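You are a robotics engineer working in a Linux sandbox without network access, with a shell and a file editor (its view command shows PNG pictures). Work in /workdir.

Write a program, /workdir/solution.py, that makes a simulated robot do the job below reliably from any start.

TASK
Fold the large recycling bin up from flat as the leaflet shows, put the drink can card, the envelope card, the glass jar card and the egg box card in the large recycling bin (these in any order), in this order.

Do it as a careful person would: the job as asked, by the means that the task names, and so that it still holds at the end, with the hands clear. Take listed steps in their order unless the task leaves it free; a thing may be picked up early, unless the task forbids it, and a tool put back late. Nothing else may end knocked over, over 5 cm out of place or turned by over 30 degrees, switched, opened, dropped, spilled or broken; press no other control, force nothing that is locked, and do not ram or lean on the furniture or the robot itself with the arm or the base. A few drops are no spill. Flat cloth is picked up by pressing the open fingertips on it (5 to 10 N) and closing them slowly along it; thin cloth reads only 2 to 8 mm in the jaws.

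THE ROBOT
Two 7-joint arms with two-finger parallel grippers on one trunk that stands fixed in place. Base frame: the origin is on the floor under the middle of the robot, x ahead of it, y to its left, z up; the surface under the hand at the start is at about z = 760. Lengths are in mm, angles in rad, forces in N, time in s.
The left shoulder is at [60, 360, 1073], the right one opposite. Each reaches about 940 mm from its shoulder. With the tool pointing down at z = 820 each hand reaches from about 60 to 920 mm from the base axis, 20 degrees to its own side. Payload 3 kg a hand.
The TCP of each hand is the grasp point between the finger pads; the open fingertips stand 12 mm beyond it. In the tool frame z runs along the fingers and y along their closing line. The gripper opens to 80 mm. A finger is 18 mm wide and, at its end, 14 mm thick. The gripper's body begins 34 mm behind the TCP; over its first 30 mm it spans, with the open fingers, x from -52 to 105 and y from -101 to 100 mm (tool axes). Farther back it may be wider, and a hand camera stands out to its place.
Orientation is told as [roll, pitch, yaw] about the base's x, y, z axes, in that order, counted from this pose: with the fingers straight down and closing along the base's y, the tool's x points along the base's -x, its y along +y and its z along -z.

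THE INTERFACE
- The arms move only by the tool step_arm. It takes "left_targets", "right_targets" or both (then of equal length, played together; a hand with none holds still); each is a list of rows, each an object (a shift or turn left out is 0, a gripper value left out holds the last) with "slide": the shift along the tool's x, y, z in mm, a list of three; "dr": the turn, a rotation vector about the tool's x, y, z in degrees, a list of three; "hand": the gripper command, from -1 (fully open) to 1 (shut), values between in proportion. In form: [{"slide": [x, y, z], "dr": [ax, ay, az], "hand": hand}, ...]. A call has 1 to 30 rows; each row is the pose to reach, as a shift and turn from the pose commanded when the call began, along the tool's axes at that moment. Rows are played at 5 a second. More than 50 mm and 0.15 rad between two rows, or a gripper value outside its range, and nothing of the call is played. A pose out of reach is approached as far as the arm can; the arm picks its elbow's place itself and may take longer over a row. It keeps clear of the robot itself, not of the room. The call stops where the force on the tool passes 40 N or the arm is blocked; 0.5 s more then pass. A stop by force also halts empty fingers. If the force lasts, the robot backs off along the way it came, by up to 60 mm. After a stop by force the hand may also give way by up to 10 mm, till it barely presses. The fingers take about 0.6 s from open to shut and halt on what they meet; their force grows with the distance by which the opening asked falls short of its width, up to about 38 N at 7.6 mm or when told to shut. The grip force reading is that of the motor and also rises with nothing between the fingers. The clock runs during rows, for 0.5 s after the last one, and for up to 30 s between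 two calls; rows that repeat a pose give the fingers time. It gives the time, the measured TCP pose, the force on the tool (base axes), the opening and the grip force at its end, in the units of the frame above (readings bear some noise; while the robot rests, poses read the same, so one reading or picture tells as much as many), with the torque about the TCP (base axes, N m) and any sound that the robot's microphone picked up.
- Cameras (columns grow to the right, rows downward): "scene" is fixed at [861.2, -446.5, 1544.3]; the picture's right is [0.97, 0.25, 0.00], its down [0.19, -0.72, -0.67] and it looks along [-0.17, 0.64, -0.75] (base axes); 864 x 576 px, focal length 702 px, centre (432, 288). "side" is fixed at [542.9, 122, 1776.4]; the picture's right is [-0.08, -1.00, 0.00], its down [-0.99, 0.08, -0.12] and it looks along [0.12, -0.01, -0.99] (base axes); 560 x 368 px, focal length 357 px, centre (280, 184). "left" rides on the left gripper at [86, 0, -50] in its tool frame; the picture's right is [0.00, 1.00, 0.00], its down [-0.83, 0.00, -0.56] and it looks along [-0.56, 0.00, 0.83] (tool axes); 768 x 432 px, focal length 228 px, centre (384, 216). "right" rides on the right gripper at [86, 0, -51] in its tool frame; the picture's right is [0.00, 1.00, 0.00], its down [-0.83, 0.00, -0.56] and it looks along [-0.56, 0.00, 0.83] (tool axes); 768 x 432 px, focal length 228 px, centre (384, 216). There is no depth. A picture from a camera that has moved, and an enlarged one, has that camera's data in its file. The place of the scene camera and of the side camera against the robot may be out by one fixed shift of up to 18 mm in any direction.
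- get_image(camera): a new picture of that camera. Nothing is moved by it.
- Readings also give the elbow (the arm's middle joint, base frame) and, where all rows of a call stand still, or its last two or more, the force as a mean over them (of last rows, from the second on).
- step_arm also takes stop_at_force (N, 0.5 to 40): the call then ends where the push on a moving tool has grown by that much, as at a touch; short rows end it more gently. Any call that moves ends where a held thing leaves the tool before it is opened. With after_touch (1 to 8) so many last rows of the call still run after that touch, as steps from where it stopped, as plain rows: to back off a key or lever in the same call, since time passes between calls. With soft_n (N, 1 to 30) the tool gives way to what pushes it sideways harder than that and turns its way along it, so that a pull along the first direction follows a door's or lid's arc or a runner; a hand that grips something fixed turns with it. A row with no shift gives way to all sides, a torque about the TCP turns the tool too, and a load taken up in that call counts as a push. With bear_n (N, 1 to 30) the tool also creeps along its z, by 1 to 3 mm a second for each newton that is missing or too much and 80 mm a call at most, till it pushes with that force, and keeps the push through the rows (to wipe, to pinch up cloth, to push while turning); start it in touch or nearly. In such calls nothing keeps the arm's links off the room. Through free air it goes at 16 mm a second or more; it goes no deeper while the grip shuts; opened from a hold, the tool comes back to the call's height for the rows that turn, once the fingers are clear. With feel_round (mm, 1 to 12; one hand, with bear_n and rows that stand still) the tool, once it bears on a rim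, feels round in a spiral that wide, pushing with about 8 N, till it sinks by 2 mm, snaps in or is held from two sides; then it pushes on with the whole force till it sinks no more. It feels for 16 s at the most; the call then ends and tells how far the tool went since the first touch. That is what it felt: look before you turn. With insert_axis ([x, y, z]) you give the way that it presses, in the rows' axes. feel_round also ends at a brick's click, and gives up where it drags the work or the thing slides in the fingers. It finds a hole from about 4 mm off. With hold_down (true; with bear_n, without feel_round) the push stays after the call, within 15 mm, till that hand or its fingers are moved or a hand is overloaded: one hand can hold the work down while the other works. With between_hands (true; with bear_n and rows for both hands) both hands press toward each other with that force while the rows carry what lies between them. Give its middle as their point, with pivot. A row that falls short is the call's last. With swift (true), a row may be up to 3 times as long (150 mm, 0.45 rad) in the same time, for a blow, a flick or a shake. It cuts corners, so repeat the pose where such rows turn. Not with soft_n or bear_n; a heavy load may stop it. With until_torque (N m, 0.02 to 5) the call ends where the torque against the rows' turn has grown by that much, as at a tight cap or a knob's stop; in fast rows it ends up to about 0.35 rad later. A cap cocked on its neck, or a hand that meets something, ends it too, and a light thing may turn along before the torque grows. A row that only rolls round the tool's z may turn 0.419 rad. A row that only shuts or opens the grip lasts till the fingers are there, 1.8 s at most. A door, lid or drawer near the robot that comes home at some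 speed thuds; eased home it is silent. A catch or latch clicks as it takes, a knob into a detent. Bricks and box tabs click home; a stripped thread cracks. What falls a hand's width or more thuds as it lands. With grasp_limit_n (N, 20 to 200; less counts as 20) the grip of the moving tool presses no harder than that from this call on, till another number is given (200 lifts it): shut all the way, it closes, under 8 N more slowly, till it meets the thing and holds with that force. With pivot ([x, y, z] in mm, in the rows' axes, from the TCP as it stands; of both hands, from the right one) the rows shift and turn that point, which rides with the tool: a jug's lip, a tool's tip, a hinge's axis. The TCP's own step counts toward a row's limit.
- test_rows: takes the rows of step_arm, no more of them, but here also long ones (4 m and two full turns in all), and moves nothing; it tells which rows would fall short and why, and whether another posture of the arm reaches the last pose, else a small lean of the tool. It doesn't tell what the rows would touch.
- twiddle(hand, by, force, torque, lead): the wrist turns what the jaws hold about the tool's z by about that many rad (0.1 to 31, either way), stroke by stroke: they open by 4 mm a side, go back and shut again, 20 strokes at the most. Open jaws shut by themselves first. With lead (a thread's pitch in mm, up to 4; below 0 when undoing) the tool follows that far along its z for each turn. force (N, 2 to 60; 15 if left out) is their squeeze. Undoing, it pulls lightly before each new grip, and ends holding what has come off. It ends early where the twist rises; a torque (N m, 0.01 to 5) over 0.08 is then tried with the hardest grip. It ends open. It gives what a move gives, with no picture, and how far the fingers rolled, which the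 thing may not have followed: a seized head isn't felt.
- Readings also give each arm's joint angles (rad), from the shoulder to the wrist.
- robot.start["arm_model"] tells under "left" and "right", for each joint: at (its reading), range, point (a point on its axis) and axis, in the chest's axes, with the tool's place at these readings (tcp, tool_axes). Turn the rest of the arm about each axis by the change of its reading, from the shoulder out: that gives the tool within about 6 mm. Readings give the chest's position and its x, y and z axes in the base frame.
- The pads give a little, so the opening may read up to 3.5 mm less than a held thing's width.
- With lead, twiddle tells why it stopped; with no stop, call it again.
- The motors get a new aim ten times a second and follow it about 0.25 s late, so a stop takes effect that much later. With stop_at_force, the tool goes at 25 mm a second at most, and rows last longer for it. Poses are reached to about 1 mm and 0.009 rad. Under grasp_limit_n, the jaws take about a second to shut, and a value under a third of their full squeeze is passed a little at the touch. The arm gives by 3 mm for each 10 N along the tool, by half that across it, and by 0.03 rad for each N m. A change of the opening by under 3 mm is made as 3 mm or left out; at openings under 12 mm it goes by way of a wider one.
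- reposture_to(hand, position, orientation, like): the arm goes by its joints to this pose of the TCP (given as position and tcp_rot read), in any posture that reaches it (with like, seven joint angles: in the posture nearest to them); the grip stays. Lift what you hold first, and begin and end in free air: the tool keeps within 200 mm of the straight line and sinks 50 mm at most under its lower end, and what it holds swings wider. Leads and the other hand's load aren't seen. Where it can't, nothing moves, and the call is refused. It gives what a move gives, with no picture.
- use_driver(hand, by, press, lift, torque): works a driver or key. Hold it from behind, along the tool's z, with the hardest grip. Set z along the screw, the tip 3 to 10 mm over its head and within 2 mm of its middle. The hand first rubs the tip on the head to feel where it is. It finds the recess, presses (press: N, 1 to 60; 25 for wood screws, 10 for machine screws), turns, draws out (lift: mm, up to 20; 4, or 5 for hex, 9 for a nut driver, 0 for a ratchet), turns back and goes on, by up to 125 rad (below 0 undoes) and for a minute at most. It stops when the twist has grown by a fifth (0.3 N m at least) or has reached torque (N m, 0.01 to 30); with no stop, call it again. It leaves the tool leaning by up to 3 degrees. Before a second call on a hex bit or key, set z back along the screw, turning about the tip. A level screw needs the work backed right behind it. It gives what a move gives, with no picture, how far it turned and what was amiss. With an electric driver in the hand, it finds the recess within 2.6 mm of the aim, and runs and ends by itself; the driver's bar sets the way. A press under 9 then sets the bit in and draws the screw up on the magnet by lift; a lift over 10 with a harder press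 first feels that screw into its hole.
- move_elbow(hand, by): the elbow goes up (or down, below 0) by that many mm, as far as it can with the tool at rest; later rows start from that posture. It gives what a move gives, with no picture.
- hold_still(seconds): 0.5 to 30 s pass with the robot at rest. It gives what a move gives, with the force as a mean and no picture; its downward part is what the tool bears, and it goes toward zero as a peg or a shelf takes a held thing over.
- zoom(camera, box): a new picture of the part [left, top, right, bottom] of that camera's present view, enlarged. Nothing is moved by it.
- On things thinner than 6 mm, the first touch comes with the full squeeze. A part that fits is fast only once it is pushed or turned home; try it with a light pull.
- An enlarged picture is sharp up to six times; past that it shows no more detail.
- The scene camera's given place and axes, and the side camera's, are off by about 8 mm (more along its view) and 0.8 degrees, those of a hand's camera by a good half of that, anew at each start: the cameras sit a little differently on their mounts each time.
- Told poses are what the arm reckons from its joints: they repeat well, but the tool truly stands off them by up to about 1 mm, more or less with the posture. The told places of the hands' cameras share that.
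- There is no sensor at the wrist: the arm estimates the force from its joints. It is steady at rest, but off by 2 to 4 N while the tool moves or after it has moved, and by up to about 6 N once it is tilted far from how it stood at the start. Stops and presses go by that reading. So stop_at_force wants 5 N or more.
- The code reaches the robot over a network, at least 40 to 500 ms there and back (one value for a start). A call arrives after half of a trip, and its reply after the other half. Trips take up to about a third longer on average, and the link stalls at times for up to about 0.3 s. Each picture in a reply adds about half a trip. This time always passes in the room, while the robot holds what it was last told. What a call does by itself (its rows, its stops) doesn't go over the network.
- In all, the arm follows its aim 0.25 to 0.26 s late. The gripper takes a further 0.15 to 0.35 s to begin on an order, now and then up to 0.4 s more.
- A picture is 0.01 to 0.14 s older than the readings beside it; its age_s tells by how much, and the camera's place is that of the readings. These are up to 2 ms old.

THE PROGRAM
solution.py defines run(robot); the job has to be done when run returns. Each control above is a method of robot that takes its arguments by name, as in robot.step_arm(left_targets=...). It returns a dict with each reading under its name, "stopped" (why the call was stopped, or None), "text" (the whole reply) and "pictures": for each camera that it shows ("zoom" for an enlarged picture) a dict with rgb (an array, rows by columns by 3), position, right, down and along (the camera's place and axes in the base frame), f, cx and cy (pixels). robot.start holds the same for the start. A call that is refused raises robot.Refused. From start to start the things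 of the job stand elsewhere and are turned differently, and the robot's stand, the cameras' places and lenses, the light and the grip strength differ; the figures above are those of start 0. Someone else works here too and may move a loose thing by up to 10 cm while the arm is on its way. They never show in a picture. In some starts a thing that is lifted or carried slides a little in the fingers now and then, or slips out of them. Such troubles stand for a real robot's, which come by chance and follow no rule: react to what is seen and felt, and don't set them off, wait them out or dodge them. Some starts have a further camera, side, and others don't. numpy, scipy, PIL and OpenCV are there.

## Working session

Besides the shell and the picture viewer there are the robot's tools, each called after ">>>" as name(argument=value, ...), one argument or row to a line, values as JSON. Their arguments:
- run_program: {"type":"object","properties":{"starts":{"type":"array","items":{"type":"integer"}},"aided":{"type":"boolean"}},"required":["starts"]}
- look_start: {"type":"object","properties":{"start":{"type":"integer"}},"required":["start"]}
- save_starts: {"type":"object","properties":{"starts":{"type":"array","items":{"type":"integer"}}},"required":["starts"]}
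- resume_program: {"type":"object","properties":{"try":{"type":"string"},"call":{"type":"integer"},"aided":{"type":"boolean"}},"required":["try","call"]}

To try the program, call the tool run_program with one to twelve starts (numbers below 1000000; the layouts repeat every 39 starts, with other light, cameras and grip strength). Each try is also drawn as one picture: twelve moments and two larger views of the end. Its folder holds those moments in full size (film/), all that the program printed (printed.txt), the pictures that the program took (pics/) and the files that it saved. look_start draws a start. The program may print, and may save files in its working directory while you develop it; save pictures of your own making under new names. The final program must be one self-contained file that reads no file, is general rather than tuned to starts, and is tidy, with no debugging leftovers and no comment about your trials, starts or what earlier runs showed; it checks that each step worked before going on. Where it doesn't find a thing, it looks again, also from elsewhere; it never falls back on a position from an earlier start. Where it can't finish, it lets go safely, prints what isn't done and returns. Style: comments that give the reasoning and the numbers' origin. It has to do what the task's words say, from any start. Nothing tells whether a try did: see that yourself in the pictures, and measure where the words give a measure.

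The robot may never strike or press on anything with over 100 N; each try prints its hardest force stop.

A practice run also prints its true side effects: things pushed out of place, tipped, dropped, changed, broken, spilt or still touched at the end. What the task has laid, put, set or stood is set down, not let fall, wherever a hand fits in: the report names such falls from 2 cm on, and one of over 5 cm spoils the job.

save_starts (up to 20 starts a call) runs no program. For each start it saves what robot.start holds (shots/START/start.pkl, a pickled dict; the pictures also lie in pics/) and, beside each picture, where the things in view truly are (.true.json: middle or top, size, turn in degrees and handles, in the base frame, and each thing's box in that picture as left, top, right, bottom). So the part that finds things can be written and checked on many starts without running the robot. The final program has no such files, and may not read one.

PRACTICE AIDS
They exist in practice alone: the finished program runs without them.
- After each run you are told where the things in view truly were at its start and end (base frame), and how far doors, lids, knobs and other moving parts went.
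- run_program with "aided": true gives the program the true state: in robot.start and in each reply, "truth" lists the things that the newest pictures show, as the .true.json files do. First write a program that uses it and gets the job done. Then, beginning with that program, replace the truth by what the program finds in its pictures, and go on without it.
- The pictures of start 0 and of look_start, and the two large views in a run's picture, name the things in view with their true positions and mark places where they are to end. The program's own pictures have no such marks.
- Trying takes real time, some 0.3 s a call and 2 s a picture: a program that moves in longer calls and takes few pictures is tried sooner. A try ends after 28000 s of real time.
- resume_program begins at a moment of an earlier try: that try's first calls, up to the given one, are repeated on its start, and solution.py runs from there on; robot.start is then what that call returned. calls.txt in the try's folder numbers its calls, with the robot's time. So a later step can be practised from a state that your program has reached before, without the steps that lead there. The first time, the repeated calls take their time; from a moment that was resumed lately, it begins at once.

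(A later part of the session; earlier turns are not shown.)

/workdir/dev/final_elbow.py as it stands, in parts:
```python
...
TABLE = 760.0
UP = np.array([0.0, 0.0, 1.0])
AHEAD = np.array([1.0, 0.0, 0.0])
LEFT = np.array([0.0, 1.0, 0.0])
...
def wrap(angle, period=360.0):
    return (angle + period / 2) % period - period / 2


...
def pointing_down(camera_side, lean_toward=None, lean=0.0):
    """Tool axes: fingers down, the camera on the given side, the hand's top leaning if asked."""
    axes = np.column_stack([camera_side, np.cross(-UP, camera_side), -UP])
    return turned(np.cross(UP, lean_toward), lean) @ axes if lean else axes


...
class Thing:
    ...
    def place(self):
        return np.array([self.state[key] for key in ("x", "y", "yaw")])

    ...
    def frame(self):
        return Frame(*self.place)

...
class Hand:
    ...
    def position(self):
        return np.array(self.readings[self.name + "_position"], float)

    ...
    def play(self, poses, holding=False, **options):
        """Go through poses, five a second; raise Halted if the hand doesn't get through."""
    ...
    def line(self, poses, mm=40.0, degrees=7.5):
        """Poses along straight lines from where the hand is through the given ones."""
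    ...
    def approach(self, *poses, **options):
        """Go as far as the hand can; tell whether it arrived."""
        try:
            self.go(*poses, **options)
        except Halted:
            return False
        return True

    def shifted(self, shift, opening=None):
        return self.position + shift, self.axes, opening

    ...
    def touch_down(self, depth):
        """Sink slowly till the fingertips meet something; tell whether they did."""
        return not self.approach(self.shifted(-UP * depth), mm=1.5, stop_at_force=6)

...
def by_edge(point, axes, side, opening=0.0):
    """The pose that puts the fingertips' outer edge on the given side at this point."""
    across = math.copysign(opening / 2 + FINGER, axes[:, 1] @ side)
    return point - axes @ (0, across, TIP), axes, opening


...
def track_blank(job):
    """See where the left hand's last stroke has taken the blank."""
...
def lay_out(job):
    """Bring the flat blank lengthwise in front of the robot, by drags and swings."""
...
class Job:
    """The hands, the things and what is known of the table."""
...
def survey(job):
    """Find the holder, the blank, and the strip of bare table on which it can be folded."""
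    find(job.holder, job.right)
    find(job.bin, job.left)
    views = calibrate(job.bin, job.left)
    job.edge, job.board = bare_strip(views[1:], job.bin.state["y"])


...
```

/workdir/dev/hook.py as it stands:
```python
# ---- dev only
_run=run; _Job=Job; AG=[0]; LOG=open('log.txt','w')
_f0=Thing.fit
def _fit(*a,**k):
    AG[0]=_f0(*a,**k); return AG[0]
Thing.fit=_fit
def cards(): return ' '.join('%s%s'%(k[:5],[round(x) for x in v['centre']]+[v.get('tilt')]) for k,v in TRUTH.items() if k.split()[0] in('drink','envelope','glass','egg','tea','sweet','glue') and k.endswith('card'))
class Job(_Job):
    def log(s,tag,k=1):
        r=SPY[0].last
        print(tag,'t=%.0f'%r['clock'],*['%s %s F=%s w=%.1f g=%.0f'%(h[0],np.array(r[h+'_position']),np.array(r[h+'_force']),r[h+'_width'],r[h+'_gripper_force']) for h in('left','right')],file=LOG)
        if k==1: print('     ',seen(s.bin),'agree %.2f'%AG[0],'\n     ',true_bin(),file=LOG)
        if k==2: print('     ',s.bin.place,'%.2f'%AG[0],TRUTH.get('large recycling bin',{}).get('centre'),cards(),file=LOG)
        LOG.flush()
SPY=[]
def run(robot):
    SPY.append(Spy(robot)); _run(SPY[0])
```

```bash
cd /workdir && sed -n 1365,1440p dev/final_elbow.py; cat dev/mk.sh; ls src; cat dev/lay.json | head -c 1500
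```

```text
def floor_covered(job):
    """The area that cards hide of the bin's dark floor: 900 for each, or 180 if it stands on edge."""
    view = look_into_bin(job)
    floor = view.colours(job.bin.frame.grid(np.arange(-66, 67), np.arange(-46, 47), 4))
    return np.sum(floor[..., 0] > np.median(floor[..., 1]))


def put_card(job, slot, spot):
    """Move a card from its slot to the bin; tell whether the bin's floor then shows one more."""
    hand, before = job.right, job.covered
    for _ in range(4):
        if hand.holds or take_from_slot(job, slot) or take_dropped(job):
            lay_in_bin(job, spot)
        if not hand.holds:
            job.covered = floor_covered(job)
            if job.covered > before + 120:
                return True
    if hand.holds:
        raise Trouble("I can't reach down into the bin")
    return False


def fill_bin(job):
    """Put the four cards in the bin, with the right hand alone."""
    if shortfall(job.right, job.bin.place) > -8:
        bring_bin(job)
    else:
        park(job.right)
        park(job.left)
    for slot, spot in zip(wanted_slots(job), SPOTS):
        job.cards_left -= put_card(job, slot, spot)


# -------------------------------------------------------------------------------- the whole job

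class Job:
    """The hands, the things and what is known of the table."""

    def __init__(self, robot):
        readings = dict(robot.start)
        self.left, self.right = Hand(robot, "left", readings), Hand(robot, "right", readings)
        self.bin, self.holder = Bin(), Holder()
        self.edge = self.board = None       # the x of the table's and of the game board's near edge
        self.covered = 0                    # how much of the bin's floor the cards hide
        self.folded, self.cards_left = False, len(SPOTS)


def survey(job):
    """Find the holder, the blank, and the strip of bare table on which it can be folded."""
    find(job.holder, job.right)
    find(job.bin, job.left)
    views = calibrate(job.bin, job.left)
    job.edge, job.board = bare_strip(views[1:], job.bin.state["y"])


def run(robot):
    job = Job(robot)
    try:
        survey(job)
        fold_bin(job)
        job.folded = True
        fill_bin(job)
    except (Trouble, robot.Refused) as trouble:
        print(f"I had to stop: {trouble}.")
        if job.folded and job.right.holds:
            job.right.touch_down(job.right.position[2] - TABLE - TIP)
        for hand in (job.left, job.right):
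            hand.let_go()
    for hand in (job.right, job.left):
        park(hand)
    if not job.folded:
        print("Not done: the bin isn't folded up, and no card is in it.")
    elif job.cards_left:
        print(f"Not done: {job.cards_left} of the four cards didn't get into the bin.")
#!/bin/bash
# no argument: the final build; "hook": whole job with a log; else: an experiment's file
cd /workdir
if [ -z "$1" ]; then cat src/[a-z]_*.py | sed -E 's/; (job\.log|say)\(.*\)$//' > solution.py
elif [ "$1" = hook ]; then shift; cat src/[a-z]_*.py dev/dbg.py dev/hook.py "$@" > solution.py
else cat src/[a-y]_*.py dev/dbg.py "$@" > solution.py; fi; python -m py_compile solution.py
a_base.py
b_vision.py
c_hand.py
d_place.py
e_fold.py
f_cards.py
z_main.py
[[426, -11.965878421547536], [426, -22.21210071962819], [474, 3.3670450761701503], [479, -78.50173397499347], [503, -111.67064680944057], [569, -223.79510479444488], [573, -123.21301784843922], [442, -136.42148034305387], [511, -119.87634937016291], [433, -8.499638429311283], [532, -19.499638429311283], [453, 148.68710340193914], [586, -154.67064680944057], [429, -61.65485521512771], [517, -165.62819385905527], [525, -99.76085458049371], [559, 46.23914541950627], [463, -109.01548249755447], [568, -137.70955131346767], [524, 39.31725397433108], [483, -116.91114659807107], [383, -123.34100933562257], [514, 5.6871034019391455], [447, -146.1872911282094], [488, -15.198781233213037], [519, -94.26515197171526], [422, -136.14184863827865], [384, -63.532462947374796], [479, 20.034121578452464], [417, -224.00371654390128], [528, -35.038875387904774], [481, 6.204903453395737], [525, -72.79510479444488], [531, -93.79509654660427], [436, -21.053180897148984], [516, 2.6742367236987903], [436, -72.34788439145038], [385, -77.91046953438519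], [380, -51.50173397499347]]
```

```bash
cd /workdir && cat > dev/e46.py <<'EOF'

# ---- dev only: drag stress test
import json as _json
def stroke(hand, a, b, variant, pace, f):
    side = -AHEAD if b[0] < a[0] else AHEAD
    axes = pointing_down(LEFT, side, 15)
    poses = [by_edge(p, axes, side) for p in (a, b)]
    start = poses[0][0]
    hand.approach((start + UP * 14, axes, 0), (start + UP * 6, axes, 0))
    if not hand.touch_down(12):
        return
    r0 = dict(hand.readings)
    level = UP * (hand.position[2] - start[2])
    stop = None
    try:
        if variant == 'A':
            path = hand.line([(poses[1][0] + level, axes, 0)], pace)
            hand.play([hand.shifted(0)] * 3 + path, bear_n=5, insert_axis=(-UP @ axes).tolist())
        else:
            level = level - 1.5 * UP
            path = hand.line([(poses[1][0] + level, axes, 0)], pace)
            hand.play([hand.shifted(-1.5 * UP)] * 2 + [(np.append(p[:2], poses[1][0][2] + level[2]), ax, o) for p, ax, o in path])
    except Halted as e:
        stop = str(e)
    r1 = hand.readings
    f.write(_json.dumps(dict(v=variant, back=bool(b[0] < a[0]), stop=stop, p0=r0['left_position'].tolist() if hasattr(r0['left_position'], 'tolist') else r0['left_position'],
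        p1=list(map(float, r1['left_position'])), f0=list(map(float, r0['left_force'])), f1=list(map(float, r1['left_force'])),
        j0=float(r0['left_joint angles'][5]), j1=float(r1['left_joint angles'][5]), w=float(r1['left_width']), t=float(r1['clock']))) + '\n'); f.flush()
    hand.approach(hand.shifted(UP * 14, 0))

def run(robot):
    job = Job(robot)
    survey(job)
    lay_out(job)
    f = open('drags.txt', 'w')
    lo = job.edge + 55; hi = min(job.board - 130, lo + 165)
    print('edge', job.edge, 'board', job.board, lo, hi)
    for k in range(8):
        m = job.bin.frame.origin
        a, b = np.array([lo, m[1], TABLE]), np.array([hi, m[1], TABLE])
        job.left.approach((m + UP * 80, pointing_down(LEFT), 0))
        stroke(job.left, m, b + (0, 0, 0), 'B', 20, open('/dev/null', 'w'))
        for i in range(6):
            v = 'AB'[k % 2]
            stroke(job.left, b, a, v, 38, f)
            if i < 5:
                stroke(job.left, a, b, v, 38, f)
        job.left.approach(job.left.shifted(UP * 60, 0))
        track_blank(job)
        print(k, v, job.bin.place.round())
        if abs(wrap(job.bin.place[2] - 90, 180)) > 15:
            lay_out(job)
EOF
cat dev/final_elbow.py dev/e46.py > solution.py && python -m py_compile solution.py
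```

```text
(no output)
```

>>> run_program(
  starts=[500175,500213,500110,500207,500203,500211],
  aided=true,
)

```text
start 500175: the program crashed; ended at 209 s after 111 calls; force stops 6, the hardest at 40 N; side effects: none; picture: runs/106_start500175/film.png
truly, at the start (base frame, mm): large recycling bin middle [644.0, 284.0, 761.0], turned 23.0 degrees; drink can card middle [608.0, -171.0, 786.0], turned 82.0 degrees; large recycling bin top [642.0, 288.0, 762.0], turned 23.0 degrees; envelope card middle [621.0, -80.0, 786.0], turned 82.0 degrees; glass jar card middle [555.0, -140.0, 786.0], turned 82.0 degrees; egg box card middle [568.0, -49.0, 786.0], turned 82.0 degrees; glue tube card middle [562.0, -95.0, 786.0], turned 82.0 degrees; large recycling bin back wall middle [613.0, 357.0, 761.0], turned to 0.0 degrees (shut 90.0, open 0.0); large recycling bin left back ear middle [525.0, 318.0, 761.0], turned to 0.0 degrees (shut 90.0, open 0.0); tea bag card middle [614.0, -126.0, 786.0], turned 82.0 degrees; card holder middle [590.0, -99.0, 769.0], turned 82.0 degrees; large recycling bin left outer wall middle [548.0, 243.0, 761.0], turned to 0.0 degrees (shut 90.0, open 0.0); large recycling bin right back ear middle [702.0, 393.0, 761.0], turned to -0.0 degrees (shut 90.0, open 0.0); large recycling bin left wall top middle [519.0, 231.0, 761.0], turned to 0.0 degrees (shut 90.0, open 0.0); large recycling bin left inner wall middle [491.0, 220.0, 761.0], turned to 0.0 degrees (shut 90.0, open 0.0); sweet wrapper card middle [627.0, -34.0, 786.0], turned 82.0 degrees
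truly, at the end (base frame, mm): large recycling bin middle [360.0, 250.0, 1.0], turned 86.0 degrees; drink can card middle [608.0, -171.0, 786.0], turned 82.0 degrees; large recycling bin top [364.0, 250.0, 0.0], turned 86.0 degrees; envelope card middle [621.0, -80.0, 786.0], turned 82.0 degrees; glass jar card middle [555.0, -140.0, 786.0], turned 82.0 degrees; egg box card middle [568.0, -49.0, 786.0], turned 82.0 degrees; tea bag card middle [614.0, -126.0, 786.0], turned 82.0 degrees; glue tube card middle [562.0, -95.0, 786.0], turned 82.0 degrees; card holder middle [590.0, -99.0, 769.0], turned 82.0 degrees; sweet wrapper card middle [627.0, -34.0, 786.0], turned 82.0 degrees; teddy card middle [788.0, 561.0, 762.0], turned -92.0 degrees; battery card middle [789.0, 592.0, 762.0], turned -91.0 degrees
truly, parts that move: large recycling bin back wall turns from 90 (shut) to 0 (open) degrees: 0 at the start, 0 to 0.8 on the way, -0 at the end; large recycling bin left back ear turns from 90 (shut) to 0 (open) degrees: 0 at the start, 0 to 0.9 on the way, 0.5 at the end; large recycling bin left outer wall turns from 90 (shut) to 0 (open) degrees: 0 at the start, 0 to 0.2 on the way, 0.2 at the end; large recycling bin right back ear turns from 90 (shut) to 0 (open) degrees: -0 at the start, -0 to 0.7 on the way, 0.7 at the end; large recycling bin left wall top turns from 90 (shut) to 0 (open) degrees: 0 at the start, -0.1 to 0 on the way, 0 at the end; large recycling bin left inner wall turns from 90 (shut) to 0 (open) degrees: 0 at the start, -0.1 to 0 on the way, 0 at the end; large recycling bin right outer wall turns from 90 (shut) to 0 (open) degrees: 0 at the start, -0.5 to 0.8 on the way, -0.5 at the end; large recycling bin front wall turns from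 90 (shut) to 0 (open) degrees: 0 at the start, -1.5 to 0.6 on the way, -1.5 at the end
edge 431.0 board 750.0 486.0 620.0
Traceback (most recent call last):
  File "solution.py", line 1488, in run
    track_blank(job)
    ~~~~~~~~~~~^^^^^
  File "solution.py", line 667, in track_blank
    find(blank, hand)
    ~~~~^^^^^^^^^^^^^
  File "solution.py", line 594, in find
    raise Trouble(f"I can't see the {thing.name}")
<run_path>.Trouble: I can't see the bin

start 500213: the program crashed; ended at 199 s after 111 calls; force stops 5, the hardest at 40 N; side effects: none; picture: runs/106_start500213/film.png
truly, at the start (base frame, mm): large recycling bin middle [584.0, 306.0, 762.0], turned -175.0 degrees; drink can card middle [568.0, -230.0, 786.0], turned 55.0 degrees; large recycling bin top [584.0, 302.0, 763.0], turned -175.0 degrees; envelope card middle [621.0, -155.0, 786.0], turned 55.0 degrees; glass jar card middle [536.0, -179.0, 786.0], turned 55.0 degrees; egg box card middle [589.0, -104.0, 786.0], turned 55.0 degrees; tea bag card middle [595.0, -193.0, 786.0], turned 55.0 degrees; glue tube card middle [563.0, -141.0, 786.0], turned 55.0 degrees; card holder middle [585.0, -158.0, 769.0], turned 55.0 degrees; large recycling bin back wall middle [590.0, 227.0, 762.0], turned to -0.0 degrees (shut 90.0, open 0.0); large recycling bin left back ear middle [686.0, 236.0, 763.0], turned to -0.0 degrees (shut 90.0, open 0.0); sweet wrapper card middle [648.0, -118.0, 786.0], turned 55.0 degrees; large recycling bin left outer wall middle [688.0, 315.0, 763.0], turned to 0.9 degrees (shut 90.0, open 0.0); large recycling bin right back ear middle [495.0, 221.0, 761.0], turned to 0.2 degrees (shut 90.0, open 0.0); large recycling bin left wall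 top middle [719.0, 317.0, 764.0], turned to 0.0 degrees (shut 90.0, open 0.0); banana peel card middle [745.0, 275.0, 762.0], turned -59.0 degrees
truly, at the end (base frame, mm): large recycling bin middle [243.0, 208.0, 29.0], turned -83.0 degrees; drink can card middle [568.0, -230.0, 786.0], turned 55.0 degrees; large recycling bin top [239.0, 207.0, 29.0], turned -83.0 degrees; envelope card middle [621.0, -155.0, 786.0], turned 55.0 degrees; glass jar card middle [536.0, -179.0, 786.0], turned 55.0 degrees; egg box card middle [589.0, -104.0, 786.0], turned 55.0 degrees; tea bag card middle [595.0, -193.0, 786.0], turned 55.0 degrees; glue tube card middle [563.0, -141.0, 786.0], turned 55.0 degrees; card holder middle [585.0, -158.0, 769.0], turned 55.0 degrees; sweet wrapper card middle [648.0, -118.0, 786.0], turned 55.0 degrees; teddy card middle [738.0, 561.0, 762.0], turned -92.0 degrees; banana peel card middle [707.0, 271.0, 762.0], turned -75.0 degrees; battery card middle [739.0, 592.0, 762.0], turned -91.0 degrees; tomato card middle [772.0, 558.0, 762.0], turned -105.0 degrees; newspaper card middle [821.0, -274.0, 763.0], turned -90.0 degrees; paint tin card middle [821.0, -225.0, 763.0], turned -83.0 degrees
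truly, parts that move: large recycling bin back wall turns from 90 (shut) to 0 (open) degrees: -0 at the start, -0 to 0.5 on the way, 0.2 at the end; large recycling bin left back ear turns from 90 (shut) to 0 (open) degrees: -0 at the start, -0 to 0.7 on the way, 0.4 at the end; large recycling bin left outer wall turns from 90 (shut) to 0 (open) degrees: 0.9 at the start, 0 to 2.6 on the way, 0.1 at the end; large recycling bin right back ear turns from 90 (shut) to 0 (open) degrees: 0.2 at the start, 0.2 to 0.4 on the way, 0.4 at the end; large recycling bin left wall top turns from 90 (shut) to 0 (open) degrees: 0 at the start, 0 to 0.2 on the way, -0 at the end; large recycling bin right outer wall turns from 90 (shut) to 0 (open) degrees: 0.4 at the start, -0.5 to 0.5 on the way, 0.3 at the end; large recycling bin left inner wall turns from 90 (shut) to 0 (open) degrees: -0 at the start, -0 to 0.3 on the way, 0 at the end; large recycling bin right wall top turns from 90 (shut) to 0 (open) degrees: 0.2 at the start, -0.1 to 0.2 on the way, -0.1 at the end
edge 382.0 board 700.0 437.0 570.0
Traceback (most recent call last):
  File "solution.py", line 1488, in run
    track_blank(job)
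    ~~~~~~~~~~~^^^^^
  File "solution.py", line 667, in track_blank
    find(blank, hand)
    ~~~~^^^^^^^^^^^^^
  File "solution.py", line 594, in find
    raise Trouble(f"I can't see the {thing.name}")
<run_path>.Trouble: I can't see the bin

start 500110: the program crashed; ended at 214 s after 123 calls; force stops 1, the hardest at 40 N; side effects: none; picture: runs/106_start500110/film.png
truly, at the start (base frame, mm): large recycling bin middle [636.0, 174.0, 761.0], turned 148.0 degrees; drink can card middle [628.0, -218.0, 786.0], turned 117.0 degrees; large recycling bin top [634.0, 170.0, 762.0], turned 148.0 degrees; envelope card middle [587.0, -136.0, 786.0], turned 117.0 degrees; glass jar card middle [568.0, -223.0, 786.0], turned 117.0 degrees; egg box card middle [526.0, -141.0, 786.0], turned 117.0 degrees; large recycling bin right outer wall middle [547.0, 229.0, 761.0], turned to 0.6 degrees (shut 90.0, open 0.0); large recycling bin right wall top middle [521.0, 246.0, 761.0], turned to -0.1 degrees (shut 90.0, open 0.0); tea bag card middle [607.0, -177.0, 786.0], turned 117.0 degrees; large recycling bin right inner wall middle [496.0, 262.0, 761.0], turned to -0.1 degrees (shut 90.0, open 0.0); large recycling bin right back ear middle [513.0, 159.0, 761.0], turned to 0.4 degrees (shut 90.0, open 0.0); glue tube card middle [547.0, -182.0, 786.0], turned 117.0 degrees; large recycling bin right front ear middle [596.0, 291.0, 761.0], turned to 0.2 degrees (shut 90.0, open 0.0); large recycling bin back wall middle [593.0, 106.0, 761.0], turned to -0.0 degrees (shut 90.0, open 0.0); large recycling bin front wall middle [678.0, 241.0, 761.0], turned to -0.0 degrees (shut 90.0, open 0.0); card holder middle [572.0, -169.0, 769.0],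 turned 117.0 degrees
truly, at the end (base frame, mm): large recycling bin middle [278.0, 246.0, 24.0], turned 94.0 degrees; drink can card middle [628.0, -218.0, 786.0], turned 117.0 degrees; large recycling bin top [282.0, 247.0, 22.0], turned 94.0 degrees; envelope card middle [587.0, -136.0, 786.0], turned 117.0 degrees; glass jar card middle [568.0, -223.0, 786.0], turned 117.0 degrees; egg box card middle [526.0, -141.0, 786.0], turned 117.0 degrees; glue tube card middle [547.0, -182.0, 786.0], turned 117.0 degrees; tea bag card middle [607.0, -177.0, 786.0], turned 117.0 degrees; card holder middle [572.0, -169.0, 769.0], turned 117.0 degrees; sweet wrapper card middle [566.0, -95.0, 786.0], turned 117.0 degrees; battery card middle [789.0, 442.0, 762.0], turned -91.0 degrees; teddy card middle [788.0, 411.0, 762.0], turned -92.0 degrees; tomato card middle [822.0, 408.0, 762.0], turned -105.0 degrees; apple core card middle [800.0, -150.0, 762.0], turned -82.0 degrees
truly, parts that move: large recycling bin right outer wall turns from 90 (shut) to 0 (open) degrees: 0.6 at the start, 0 to 0.6 on the way, 0 at the end; large recycling bin right wall top turns from 90 (shut) to 0 (open) degrees: -0.1 at the start, -0.1 to 0 on the way, -0 at the end; large recycling bin right inner wall turns from 90 (shut) to 0 (open) degrees: -0.1 at the start, -0.1 to -0 on the way, -0 at the end; large recycling bin right back ear turns from 90 (shut) to 0 (open) degrees: 0.4 at the start, 0.1 to 0.4 on the way, 0.1 at the end; large recycling bin right front ear turns from 90 (shut) to 0 (open) degrees: 0.2 at the start, 0.2 to 0.7 on the way, 0.7 at the end; large recycling bin back wall turns from 90 (shut) to 0 (open) degrees: -0 at the start, -0.1 to 0.3 on the way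, -0.1 at the end; large recycling bin front wall turns from 90 (shut) to 0 (open) degrees: -0 at the start, -0 to 0.9 on the way, -0 at the end; large recycling bin left back ear turns from 90 (shut) to 0 (open) degrees: -0 at the start, -0 to 0.6 on the way, 0.3 at the end
edge 432.0 board 751.0 487.0 621.0
Traceback (most recent call last):
  File "solution.py", line 1488, in run
    track_blank(job)
    ~~~~~~~~~~~^^^^^
  File "solution.py", line 667, in track_blank
    find(blank, hand)
    ~~~~^^^^^^^^^^^^^
  File "solution.py", line 594, in find
    raise Trouble(f"I can't see the {thing.name}")
<run_path>.Trouble: I can't see the bin

start 500207: the program crashed; ended at 145 s after 84 calls; force stops 5, the hardest at 40 N; side effects: none; picture: runs/106_start500207/film.png
truly, at the start (base frame, mm): large recycling bin middle [702.0, 213.0, 761.0], turned -97.0 degrees; drink can card middle [712.0, -99.0, 786.0], turned -173.0 degrees; large recycling bin top [706.0, 213.0, 762.0], turned -97.0 degrees; envelope card middle [620.0, -109.0, 786.0], turned -173.0 degrees; glass jar card middle [695.0, -157.0, 786.0], turned -173.0 degrees; egg box card middle [604.0, -167.0, 786.0], turned -173.0 degrees; large recycling bin front wall middle [623.0, 223.0, 761.0], turned to -0.0 degrees (shut 90.0, open 0.0); large recycling bin left front ear middle [637.0, 318.0, 761.0], turned to -0.0 degrees (shut 90.0, open 0.0); sweet wrapper card middle [574.0, -114.0, 786.0], turned -173.0 degrees; glue tube card middle [649.0, -162.0, 786.0], turned -173.0 degrees; large recycling bin right front ear middle [613.0, 128.0, 761.0], turned to -0.0 degrees (shut 90.0, open 0.0); card holder middle [646.0, -134.0, 769.0], turned -173.0 degrees;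 tea bag card middle [666.0, -104.0, 786.0], turned -173.0 degrees; large recycling bin left outer wall middle [715.0, 317.0, 761.0], turned to 0.0 degrees (shut 90.0, open 0.0); large recycling bin left wall top middle [719.0, 347.0, 761.0], turned to -0.0 degrees (shut 90.0, open 0.0); large recycling bin left inner wall middle [723.0, 377.0, 761.0], turned to -0.0 degrees (shut 90.0, open 0.0)
truly, at the end (base frame, mm): large recycling bin middle [417.0, 284.0, 1.0], turned -121.0 degrees; drink can card middle [712.0, -99.0, 786.0], turned -173.0 degrees; large recycling bin top [414.0, 286.0, 0.0], turned -121.0 degrees; envelope card middle [620.0, -109.0, 786.0], turned -173.0 degrees; glass jar card middle [695.0, -157.0, 786.0], turned -173.0 degrees; egg box card middle [604.0, -167.0, 786.0], turned -173.0 degrees; sweet wrapper card middle [574.0, -114.0, 786.0], turned -173.0 degrees; glue tube card middle [649.0, -162.0, 786.0], turned -173.0 degrees; card holder middle [646.0, -134.0, 769.0], turned -173.0 degrees; tea bag card middle [666.0, -104.0, 786.0], turned -173.0 degrees
truly, parts that move: large recycling bin front wall turns from 90 (shut) to 0 (open) degrees: -0 at the start, -0 to 0.4 on the way, 0.3 at the end; large recycling bin left front ear turns from 90 (shut) to 0 (open) degrees: -0 at the start, -0 to 0.2 on the way, 0.1 at the end; large recycling bin right front ear turns from 90 (shut) to 0 (open) degrees: -0 at the start, -0 to 0.4 on the way, 0.3 at the end; large recycling bin left outer wall turns from 90 (shut) to 0 (open) degrees: 0 at the start, 0 to 0 on the way, 0 at the end; large recycling bin left wall top turns from 90 (shut) to 0 (open) degrees: -0 at the start, -0 to -0 on the way, -0 at the end; large recycling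 bin left inner wall turns from 90 (shut) to 0 (open) degrees: -0 at the start, -0 to -0 on the way, -0 at the end; large recycling bin right outer wall turns from 90 (shut) to 0 (open) degrees: 0 at the start, 0 to 0.1 on the way, 0.1 at the end; large recycling bin right wall top turns from 90 (shut) to 0 (open) degrees: -0 at the start, -0 to -0 on the way, -0 at the end
edge 530.0 board 849.0 585.0 719.0
Traceback (most recent call last):
  File "solution.py", line 1488, in run
    track_blank(job)
    ~~~~~~~~~~~^^^^^
  File "solution.py", line 667, in track_blank
    find(blank, hand)
    ~~~~^^^^^^^^^^^^^
  File "solution.py", line 594, in find
    raise Trouble(f"I can't see the {thing.name}")
<run_path>.Trouble: I can't see the bin

start 500203: the program crashed; ended at 127 s after 84 calls; force stops 4, the hardest at 53 N; side effects: none; picture: runs/106_start500203/film.png
truly, at the start (base frame, mm): large recycling bin middle [625.0, 224.0, 761.0], turned 68.0 degrees; drink can card middle [588.0, -17.0, 786.0], turned -82.0 degrees; large recycling bin top [621.0, 226.0, 762.0], turned 68.0 degrees; envelope card middle [601.0, -108.0, 786.0], turned -82.0 degrees; glass jar card middle [647.0, -32.0, 786.0], turned -82.0 degrees; egg box card middle [659.0, -123.0, 786.0], turned -82.0 degrees; sweet wrapper card middle [607.0, -153.0, 786.0], turned -82.0 degrees; large recycling bin back wall middle [551.0, 254.0, 761.0], turned to -0.0 degrees (shut 90.0, open 0.0); large recycling bin left back ear middle [517.0, 164.0, 761.0], turned to 0.0 degrees (shut 90.0, open 0.0); tea bag card middle [595.0, -62.0, 786.0], turned -82.0 degrees; glue tube card middle [653.0, -77.0, 786.0], turned -82.0 degrees; card holder middle [625.0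, -81.0, 769.0], turned -82.0 degrees; large recycling bin right back ear middle [588.0, 342.0, 761.0], turned to -0.0 degrees (shut 90.0, open 0.0); large recycling bin left outer wall middle [586.0, 127.0, 761.0], turned to 0.0 degrees (shut 90.0, open 0.0); large recycling bin left wall top middle [575.0, 99.0, 761.0], turned to -0.0 degrees (shut 90.0, open 0.0); large recycling bin right outer wall middle [664.0, 321.0, 761.0], turned to 0.0 degrees (shut 90.0, open 0.0)
truly, at the end (base frame, mm): large recycling bin middle [389.0, 235.0, 1.0], turned 96.0 degrees; drink can card middle [588.0, -17.0, 786.0], turned -82.0 degrees; large recycling bin top [393.0, 235.0, 0.0], turned 96.0 degrees; envelope card middle [601.0, -108.0, 786.0], turned -82.0 degrees; glass jar card middle [647.0, -32.0, 786.0], turned -82.0 degrees; egg box card middle [659.0, -123.0, 786.0], turned -82.0 degrees; sweet wrapper card middle [607.0, -153.0, 786.0], turned -82.0 degrees; tea bag card middle [595.0, -62.0, 786.0], turned -82.0 degrees; card holder middle [625.0, -81.0, 769.0], turned -82.0 degrees; glue tube card middle [653.0, -77.0, 786.0], turned -82.0 degrees
truly, parts that move: large recycling bin back wall turns from 90 (shut) to 0 (open) degrees: -0 at the start, -0.1 to 0.1 on the way, -0.1 at the end; large recycling bin left back ear turns from 90 (shut) to 0 (open) degrees: 0 at the start, 0 to 0.1 on the way, 0 at the end; large recycling bin right back ear turns from 90 (shut) to 0 (open) degrees: -0 at the start, -0 to 0.2 on the way, 0.1 at the end; large recycling bin left outer wall turns from 90 (shut) to 0 (open) degrees: 0 at the start, -0.1 to 0.1 on the way, -0.1 at the end; large recycling bin left wall top turns from 90 (shut) to 0 (open)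 degrees: -0 at the start, -0 to -0 on the way, 0 at the end; large recycling bin right outer wall turns from 90 (shut) to 0 (open) degrees: 0 at the start, 0 to 0.1 on the way, -0 at the end; large recycling bin left inner wall turns from 90 (shut) to 0 (open) degrees: -0 at the start, -0 to -0 on the way, 0 at the end; large recycling bin right wall top turns from 90 (shut) to 0 (open) degrees: -0 at the start, -0.1 to -0 on the way, 0 at the end
edge 481.0 board 801.0 536.0 671.0
Traceback (most recent call last):
  File "solution.py", line 1488, in run
    track_blank(job)
    ~~~~~~~~~~~^^^^^
  File "solution.py", line 667, in track_blank
    find(blank, hand)
    ~~~~^^^^^^^^^^^^^
  File "solution.py", line 594, in find
    raise Trouble(f"I can't see the {thing.name}")
<run_path>.Trouble: I can't see the bin

start 500211: the program crashed; ended at 123 s after 78 calls; force stops 5, the hardest at 47 N; side effects: none; picture: runs/106_start500211/film.png
truly, at the start (base frame, mm): large recycling bin middle [594.0, 258.0, 761.0], turned -92.0 degrees; drink can card middle [570.0, -227.0, 786.0], turned 99.0 degrees; large recycling bin top [598.0, 258.0, 762.0], turned -92.0 degrees; envelope card middle [556.0, -136.0, 786.0], turned 99.0 degrees; glass jar card middle [511.0, -212.0, 786.0], turned 99.0 degrees; egg box card middle [497.0, -122.0, 786.0], turned 99.0 degrees; glue tube card middle [504.0, -167.0, 786.0], turned 99.0 degrees; tea bag card middle [563.0, -181.0, 786.0], turned 99.0 degrees; large recycling bin front wall middle [514.0, 261.0, 761.0], turned to -0.0 degrees (shut 90.0, open 0.0); large recycling bin right front ear middle [513.0, 165.0, 761.0], turned to -0.0 degrees (shut 90.0, open 0.0); card holder middle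 [532.0, -163.0, 769.0], turned 99.0 degrees; sweet wrapper card middle [549.0, -90.0, 786.0], turned 99.0 degrees; large recycling bin right outer wall middle [590.0, 154.0, 761.0], turned to 0.0 degrees (shut 90.0, open 0.0); large recycling bin right wall top middle [589.0, 123.0, 761.0], turned to -0.0 degrees (shut 90.0, open 0.0); large recycling bin left front ear middle [519.0, 356.0, 761.0], turned to -0.0 degrees (shut 90.0, open 0.0); large recycling bin right inner wall middle [588.0, 93.0, 761.0], turned to -0.0 degrees (shut 90.0, open 0.0)
truly, at the end (base frame, mm): large recycling bin middle [466.0, 348.0, 2.0], turned -107.0 degrees; drink can card middle [570.0, -227.0, 786.0], turned 99.0 degrees; large recycling bin top [462.0, 349.0, 1.0], turned -107.0 degrees; envelope card middle [556.0, -136.0, 786.0], turned 99.0 degrees; glass jar card middle [511.0, -212.0, 786.0], turned 99.0 degrees; egg box card middle [497.0, -122.0, 786.0], turned 99.0 degrees; glue tube card middle [504.0, -167.0, 786.0], turned 99.0 degrees; tea bag card middle [563.0, -181.0, 786.0], turned 99.0 degrees; card holder middle [532.0, -163.0, 769.0], turned 99.0 degrees; sweet wrapper card middle [549.0, -90.0, 786.0], turned 99.0 degrees; teddy card middle [788.0, 561.0, 762.0], turned -92.0 degrees; battery card middle [789.0, 592.0, 762.0], turned -91.0 degrees
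truly, parts that move: large recycling bin front wall turns from 90 (shut) to 0 (open) degrees: -0 at the start, -0 to 0.3 on the way, -0 at the end; large recycling bin right front ear turns from 90 (shut) to 0 (open) degrees: -0 at the start, -0 to 0.2 on the way, 0.2 at the end; large recycling bin right outer wall turns from 90 (shut) to 0 (open) degrees: 0 at the start, 0 to 0.1 on the way, 0 at the end; large recycling bin right wall top turns from 90 (shut) to 0 (open) degrees: -0 at the start, -0 to -0 on the way, -0 at the end; large recycling bin left front ear turns from 90 (shut) to 0 (open) degrees: -0 at the start, -0 to 0.2 on the way, 0.1 at the end; large recycling bin right inner wall turns from 90 (shut) to 0 (open) degrees: -0 at the start, -0 to -0 on the way, -0 at the end; large recycling bin left outer wall turns from 90 (shut) to 0 (open) degrees: 0 at the start, 0 to 0.1 on the way, 0.1 at the end; large recycling bin left wall top turns from 90 (shut) to 0 (open) degrees: -0 at the start, -0.1 to -0 on the way, -0 at the end
edge 430.0 board 750.0 485.0 620.0
Traceback (most recent call last):
  File "solution.py", line 1488, in run
    track_blank(job)
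    ~~~~~~~~~~~^^^^^
  File "solution.py", line 667, in track_blank
    find(blank, hand)
    ~~~~^^^^^^^^^^^^^
  File "solution.py", line 594, in find
    raise Trouble(f"I can't see the {thing.name}")
<run_path>.Trouble: I can't see the bin
```

```bash
cd /workdir && cp dev/final_elbow.py solution.py; cat > dev/dr2.py <<'EOF'
import glob, json, sys
for f in sorted(glob.glob(f'runs/{sys.argv[1]}_*/drags.txt')):
    print(f)
    for l in open(f):
        r=json.loads(l)
        print(' ',r['v'],'back' if r['back'] else 'fwd ',[round(v,1) for v in r['p0'][::2]],[round(v,1) for v in r['p1'][::2]],'F0',r['f0'][::2],'F1',r['f1'][::2],'j',r['j0'],r['j1'],(r['stop'] or '')[26:35])
EOF
python3 dev/dr2.py 106
```

```text
runs/106_start500110/drags.txt
  A back [631.4, 777.4] [499.0, 776.7] F0 [-0.9, 1.0] F1 [2.8, 4.7] j 0.073 -0.162 
  A fwd  [476.9, 777.1] [568.6, 778.1] F0 [0.3, 2.2] F1 [0.6, -0.1] j 0.585 0.756 in row 7 
  A back [632.4, 777.7] [497.5, 777.2] F0 [-1.5, 3.0] F1 [1.3, 4.2] j 0.093 -0.166 
  A fwd  [477.0, 776.8] [611.1, 777.0] F0 [1.1, 2.3] F1 [-2.0, 5.9] j 0.583 0.833 
  A back [632.3, 777.5] [497.5, 776.8] F0 [-0.8, 0.4] F1 [0.3, 5.7] j 0.101 -0.173 
  A fwd  [476.9, 777.6] [611.3, 777.0] F0 [1.1, 3.0] F1 [-1.9, 7.0] j 0.593 0.836 
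  A back [631.6, 777.3] [498.2, 776.9] F0 [0.2, 1.1] F1 [2.9, 4.3] j 0.103 -0.175 
  A fwd  [477.0, 777.3] [610.9, 776.9] F0 [0.8, 2.3] F1 [-1.4, 4.2] j 0.59 0.846 
  A back [631.8, 777.7] [497.5, 777.0] F0 [-0.7, 0.2] F1 [-0.6, 2.4] j 0.101 -0.164 
  A fwd  [476.7, 777.6] [611.5, 776.9] F0 [-0.6, 2.9] F1 [-2.1, 5.7] j 0.592 0.846 
  A back [632.0, 777.2] [498.4, 776.9] F0 [0.4, 0.5] F1 [1.9, 4.6] j 0.117 -0.166 
runs/106_start500175/drags.txt
  A back [630.5, 777.2] [497.2, 776.9] F0 [-0.8, 1.6] F1 [1.7, 3.1] j 0.101 -0.175 
  A fwd  [476.1, 777.2] [567.3, 775.6] F0 [1.2, -0.6] F1 [-0.3, 2.1] j 0.593 0.773 in row 7 
  A back [630.5, 775.3] [500.8, 775.3] F0 [-0.1, -1.4] F1 [8.0, 7.6] j 0.106 -0.188 
  A fwd  [476.6, 775.6] [496.2, 775.0] F0 [1.7, -0.5] F1 [2.1, 2.5] j 0.592 0.628 in row 5 
  A back [630.3, 775.3] [500.7, 775.3] F0 [1.5, -1.4] F1 [6.8, 6.0] j 0.112 -0.19 
  A fwd  [475.8, 775.3] [490.8, 775.3] F0 [0.1, -1.3] F1 [1.0, 3.0] j 0.588 0.621 in row 5 
  A back [631.0, 775.3] [501.2, 775.4] F0 [0.4, -1.9] F1 [10.4, 6.6] j 0.101 -0.183 
  A fwd  [476.1, 775.6] [499.3, 775.3] F0 [1.5, 0.7] F1 [-4.2, 2.4] j 0.597 0.641 in row 6 
  A back [630.4, 775.5] [501.0, 775.3] F0 [0.7, -1.3] F1 [9.1, 8.7] j 0.127 -0.19 
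  A fwd  [475.6, 775.4] [503.7, 775.3] F0 [0.0, 0.5] F1 [0.5, 2.7] j 0.6 0.649 in row 6 
  A back [630.7, 775.4] [500.6, 775.3] F0 [-1.2, -1.3] F1 [11.0, 7.5] j 0.127 -0.176 
runs/106_start500203/drags.txt
  A back [682.5, 777.4] [547.0, 777.2] F0 [-0.7, 1.7] F1 [3.8, 6.0] j 0.194 -0.089 
  A fwd  [526.1, 777.6] [660.6, 777.5] F0 [0.7, 2.8] F1 [1.5, 4.2] j 0.684 0.941 
  A back [682.1, 777.3] [546.3, 777.2] F0 [0.1, 4.4] F1 [3.3, 4.7] j 0.188 -0.082 
  A fwd  [525.7, 777.7] [660.2, 776.6] F0 [-0.5, 3.8] F1 [0.7, 2.9] j 0.684 0.946 
  A back [681.5, 775.8] [547.7, 775.5] F0 [-0.2, 1.3] F1 [4.3, 5.1] j 0.197 -0.082 
  A fwd  [525.0, 775.6] [547.8, 775.6] F0 [0.0, 1.3] F1 [2.2, 3.7] j 0.674 0.73 in row 6 
  A back [681.2, 775.7] [549.3, 775.7] F0 [0.8, 1.5] F1 [6.0, 5.3] j 0.199 -0.08 
  A fwd  [525.6, 775.7] [540.8, 775.4] F0 [0.4, 1.4] F1 [0.8, 4.0] j 0.674 0.7 in row 5 
  A back [681.2, 775.8] [549.4, 775.7] F0 [0.1, 1.2] F1 [5.9, 4.4] j 0.204 -0.077 
  A fwd  [526.6, 775.7] [550.1, 776.1] F0 [0.7, -0.1] F1 [1.0, 1.1] j 0.689 0.756 in row 6 
  A back [681.7, 775.7] [547.5, 775.7] F0 [0.1, 1.3] F1 [3.5, 2.4] j 0.209 -0.082 
runs/106_start500207/drags.txt
  A back [730.2, 777.2] [596.1, 777.2] F0 [-0.7, 1.2] F1 [1.2, 4.6] j 0.314 0.047 
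  A fwd  [574.6, 777.1] [616.7, 777.4] F0 [0.4, 2.2] F1 [0.0, 1.6] j 0.777 0.866 in row 6 
  A back [730.1, 775.4] [597.9, 775.6] F0 [-0.4, -0.8] F1 [5.9, 5.4] j 0.321 0.049 
  A fwd  [574.9, 775.6] [591.8, 775.5] F0 [1.0, 0.6] F1 [1.3, 4.0] j 0.771 0.812 in row 5 
  A back [729.5, 775.5] [599.1, 775.6] F0 [-0.6, 0.3] F1 [6.2, 5.6] j 0.33 0.045 
  A fwd  [574.0, 775.6] [584.2, 775.5] F0 [-0.7, 0.0] F1 [0.9, 3.9] j 0.77 0.792 in row 5 
  A back [728.8, 775.6] [598.5, 775.6] F0 [0.0, 1.7] F1 [4.9, 4.8] j 0.332 0.052 
  A fwd  [575.3, 775.4] [682.6, 775.5] F0 [-0.6, 1.6] F1 [-0.3, 2.1] j 0.778 1.028 in row 7 
  A back [729.1, 775.8] [597.7, 775.6] F0 [-0.3, -0.1] F1 [3.3, 4.0] j 0.33 0.063 
  A fwd  [574.8, 775.8] [636.9, 775.6] F0 [-1.0, 1.1] F1 [-1.0, 1.8] j 0.775 0.92 in row 7 
  A back [729.2, 775.5] [598.4, 775.5] F0 [-0.9, 0.7] F1 [6.6, 5.6] j 0.337 0.058 
runs/106_start500211/drags.txt
  A back [631.3, 777.3] [496.4, 776.7] F0 [-0.2, 3.3] F1 [3.4, 5.9] j 0.087 -0.171 
  A fwd  [474.7, 777.0] [500.2, 777.3] F0 [-0.4, 3.6] F1 [-1.4, 0.5] j 0.586 0.634 in row 6 
  A back [630.7, 777.5] [496.3, 777.1] F0 [0.4, 1.9] F1 [0.7, 3.5] j 0.082 -0.169 
  A fwd  [474.7, 777.4] [498.2, 777.4] F0 [2.0, 3.7] F1 [-1.9, 0.9] j 0.583 0.621 in row 6 
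  A back [630.1, 775.7] [497.1, 775.9] F0 [0.1, 1.3] F1 [5.9, 3.2] j 0.075 -0.175 
  A fwd  [475.0, 775.7] [492.6, 775.9] F0 [0.2, 2.3] F1 [-0.4, 1.8] j 0.583 0.62 in row 6 
  A back [630.6, 775.7] [496.4, 775.9] F0 [-1.6, 1.8] F1 [2.7, 3.8] j 0.091 -0.182 
  A fwd  [475.0, 775.6] [502.1, 775.7] F0 [1.3, 1.2] F1 [-0.6, 1.2] j 0.59 0.653 in row 6 
  A back [630.9, 775.8] [497.1, 775.6] F0 [-0.9, 2.9] F1 [4.6, 4.8] j 0.084 -0.173 
  A fwd  [475.5, 775.7] [533.9, 775.6] F0 [-0.2, 2.3] F1 [11.6, 7.5] j 0.586 0.688 in row 6 
  A back [631.2, 775.7] [495.6, 775.7] F0 [-1.1, 1.6] F1 [5.2, 6.2] j 0.096 -0.18 
runs/106_start500213/drags.txt
  A back [580.7, 777.2] [447.6, 776.8] F0 [-0.3, 1.3] F1 [3.6, 4.1] j -0.005 -0.234 
  A fwd  [427.6, 777.2] [448.2, 778.6] F0 [-0.6, 1.4] F1 [-1.6, 5.1] j 0.508 0.543 in row 6 
  A back [580.9, 775.7] [451.2, 775.6] F0 [-0.6, -0.2] F1 [9.4, 7.8] j 0.005 -0.248 
  A fwd  [426.8, 775.9] [438.9, 775.9] F0 [-0.1, 0.5] F1 [0.6, 0.9] j 0.515 0.536 in row 5 
  A back [581.0, 775.8] [450.8, 775.5] F0 [0.5, -0.5] F1 [7.0, 6.3] j 0.016 -0.236 
  A fwd  [427.0, 775.6] [442.6, 775.6] F0 [0.2, 0.9] F1 [2.5, 2.6] j 0.508 0.536 in row 5 
  A back [580.8, 776.0] [449.7, 775.5] F0 [-1.4, -0.2] F1 [5.2, 4.9] j 0.01 -0.241 
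  A fwd  [427.2, 775.7] [449.5, 775.8] F0 [0.5, 0.2] F1 [2.4, 2.2] j 0.513 0.55 in row 6 
  A back [580.3, 775.8] [451.0, 775.7] F0 [0.7, -0.7] F1 [7.3, 6.3] j 0.017 -0.25 
  A fwd  [426.7, 775.8] [449.0, 775.9] F0 [-1.2, 1.3] F1 [-0.5, 0.6] j 0.51 0.555 in row 6 
  A back [580.3, 775.6] [451.4, 775.8] F0 [-0.9, 0.1] F1 [8.0, 6.4] j 0.017 -0.255 
```

```bash
cd /workdir && python3 - <<'EOF'
import glob, json
n={True:[0,0],False:[0,0]}
for f in glob.glob('runs/106_*/drags.txt'):
    for l in open(f):
        r=json.loads(l); n[r['back']][0]+=1; n[r['back']][1]+=bool(r['stop'])
print(n)
EOF
cat > dev/e47.py <<'EOF'

# ---- dev only: drag stress test
import json as _json
def stroke(job, a, b, variant, pace, f):
    hand = job.left
    before = job.bin.place
    side = AHEAD if a[0] < b[0] < 650 else -AHEAD
    axes = pointing_down(LEFT, side, 15)
    poses = [by_edge(p, axes, side) for p in (a, b)]
    start = poses[0][0]
    hand.approach((start + UP * 70, axes, 0), (start + UP * 9, axes, 0))
    if not hand.touch_down(14):
        return
    r0 = dict(hand.readings)
    level = UP * (hand.position[2] - start[2])
    stop = None
    try:
        if variant == 0:
            path = hand.line([(poses[1][0] + level, axes, 0)], pace)
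            hand.play([hand.shifted(0)] * 3 + path, bear_n=5, insert_axis=(-UP @ axes).tolist())
        else:
            path = hand.line([(poses[1][0] + level, axes, 0)], pace)
            hand.play([(p - variant * UP, ax, o) for p, ax, o in [hand.shifted(0)] * 2 + path])
    except Halted as e:
        stop = str(e)
    r1 = dict(hand.readings)
    hand.approach(hand.shifted(UP * 60, 0))
    track_blank(job)
    d = job.bin.place - before
    f.write(_json.dumps(dict(v=variant, pace=pace, back=bool(b[0] < a[0]), stop=stop, p0=list(map(float, r0['left_position'])),
        p1=list(map(float, r1['left_position'])), f0=list(map(float, r0['left_force'])), f1=list(map(float, r1['left_force'])),
        j0=float(r0['left_joint angles'][5]), j1=float(r1['left_joint angles'][5]), share=float(d[:2] @ (b - a)[:2] / ((b - a) @ (b - a))), turn=float(wrap(d[2], 180)))) + '\n'); f.flush()

def run(robot):
    job = Job(robot)
    survey(job)
    lay_out(job)
    f = open('drags.txt', 'w')
    lo = job.edge + 70; hi = job.board - 135
    count = {True: 0, False: 0}
    for k in range(42):
        m = job.bin.frame.origin
        back = bool(m[0] > (lo + hi) / 2)
        shift = np.array([(lo if back else hi) - m[0], np.clip(240 - m[1], -10, 20), 0])
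        a = m - shift / 6
        i = count[back]; count[back] += 1
        stroke(job, a, a + 1.05 * shift, (0, 1.5, 3.0)[i % 3], 38 if back else (8, 38)[i // 3 % 2], f)
        if abs(wrap(job.bin.place[2] - 90, 180)) > 15:
            lay_out(job)
EOF
cat dev/final_elbow.py dev/e47.py > solution.py && python -m py_compile solution.py
```

```text
{True: [36, 0], False: [30, 24]}
```

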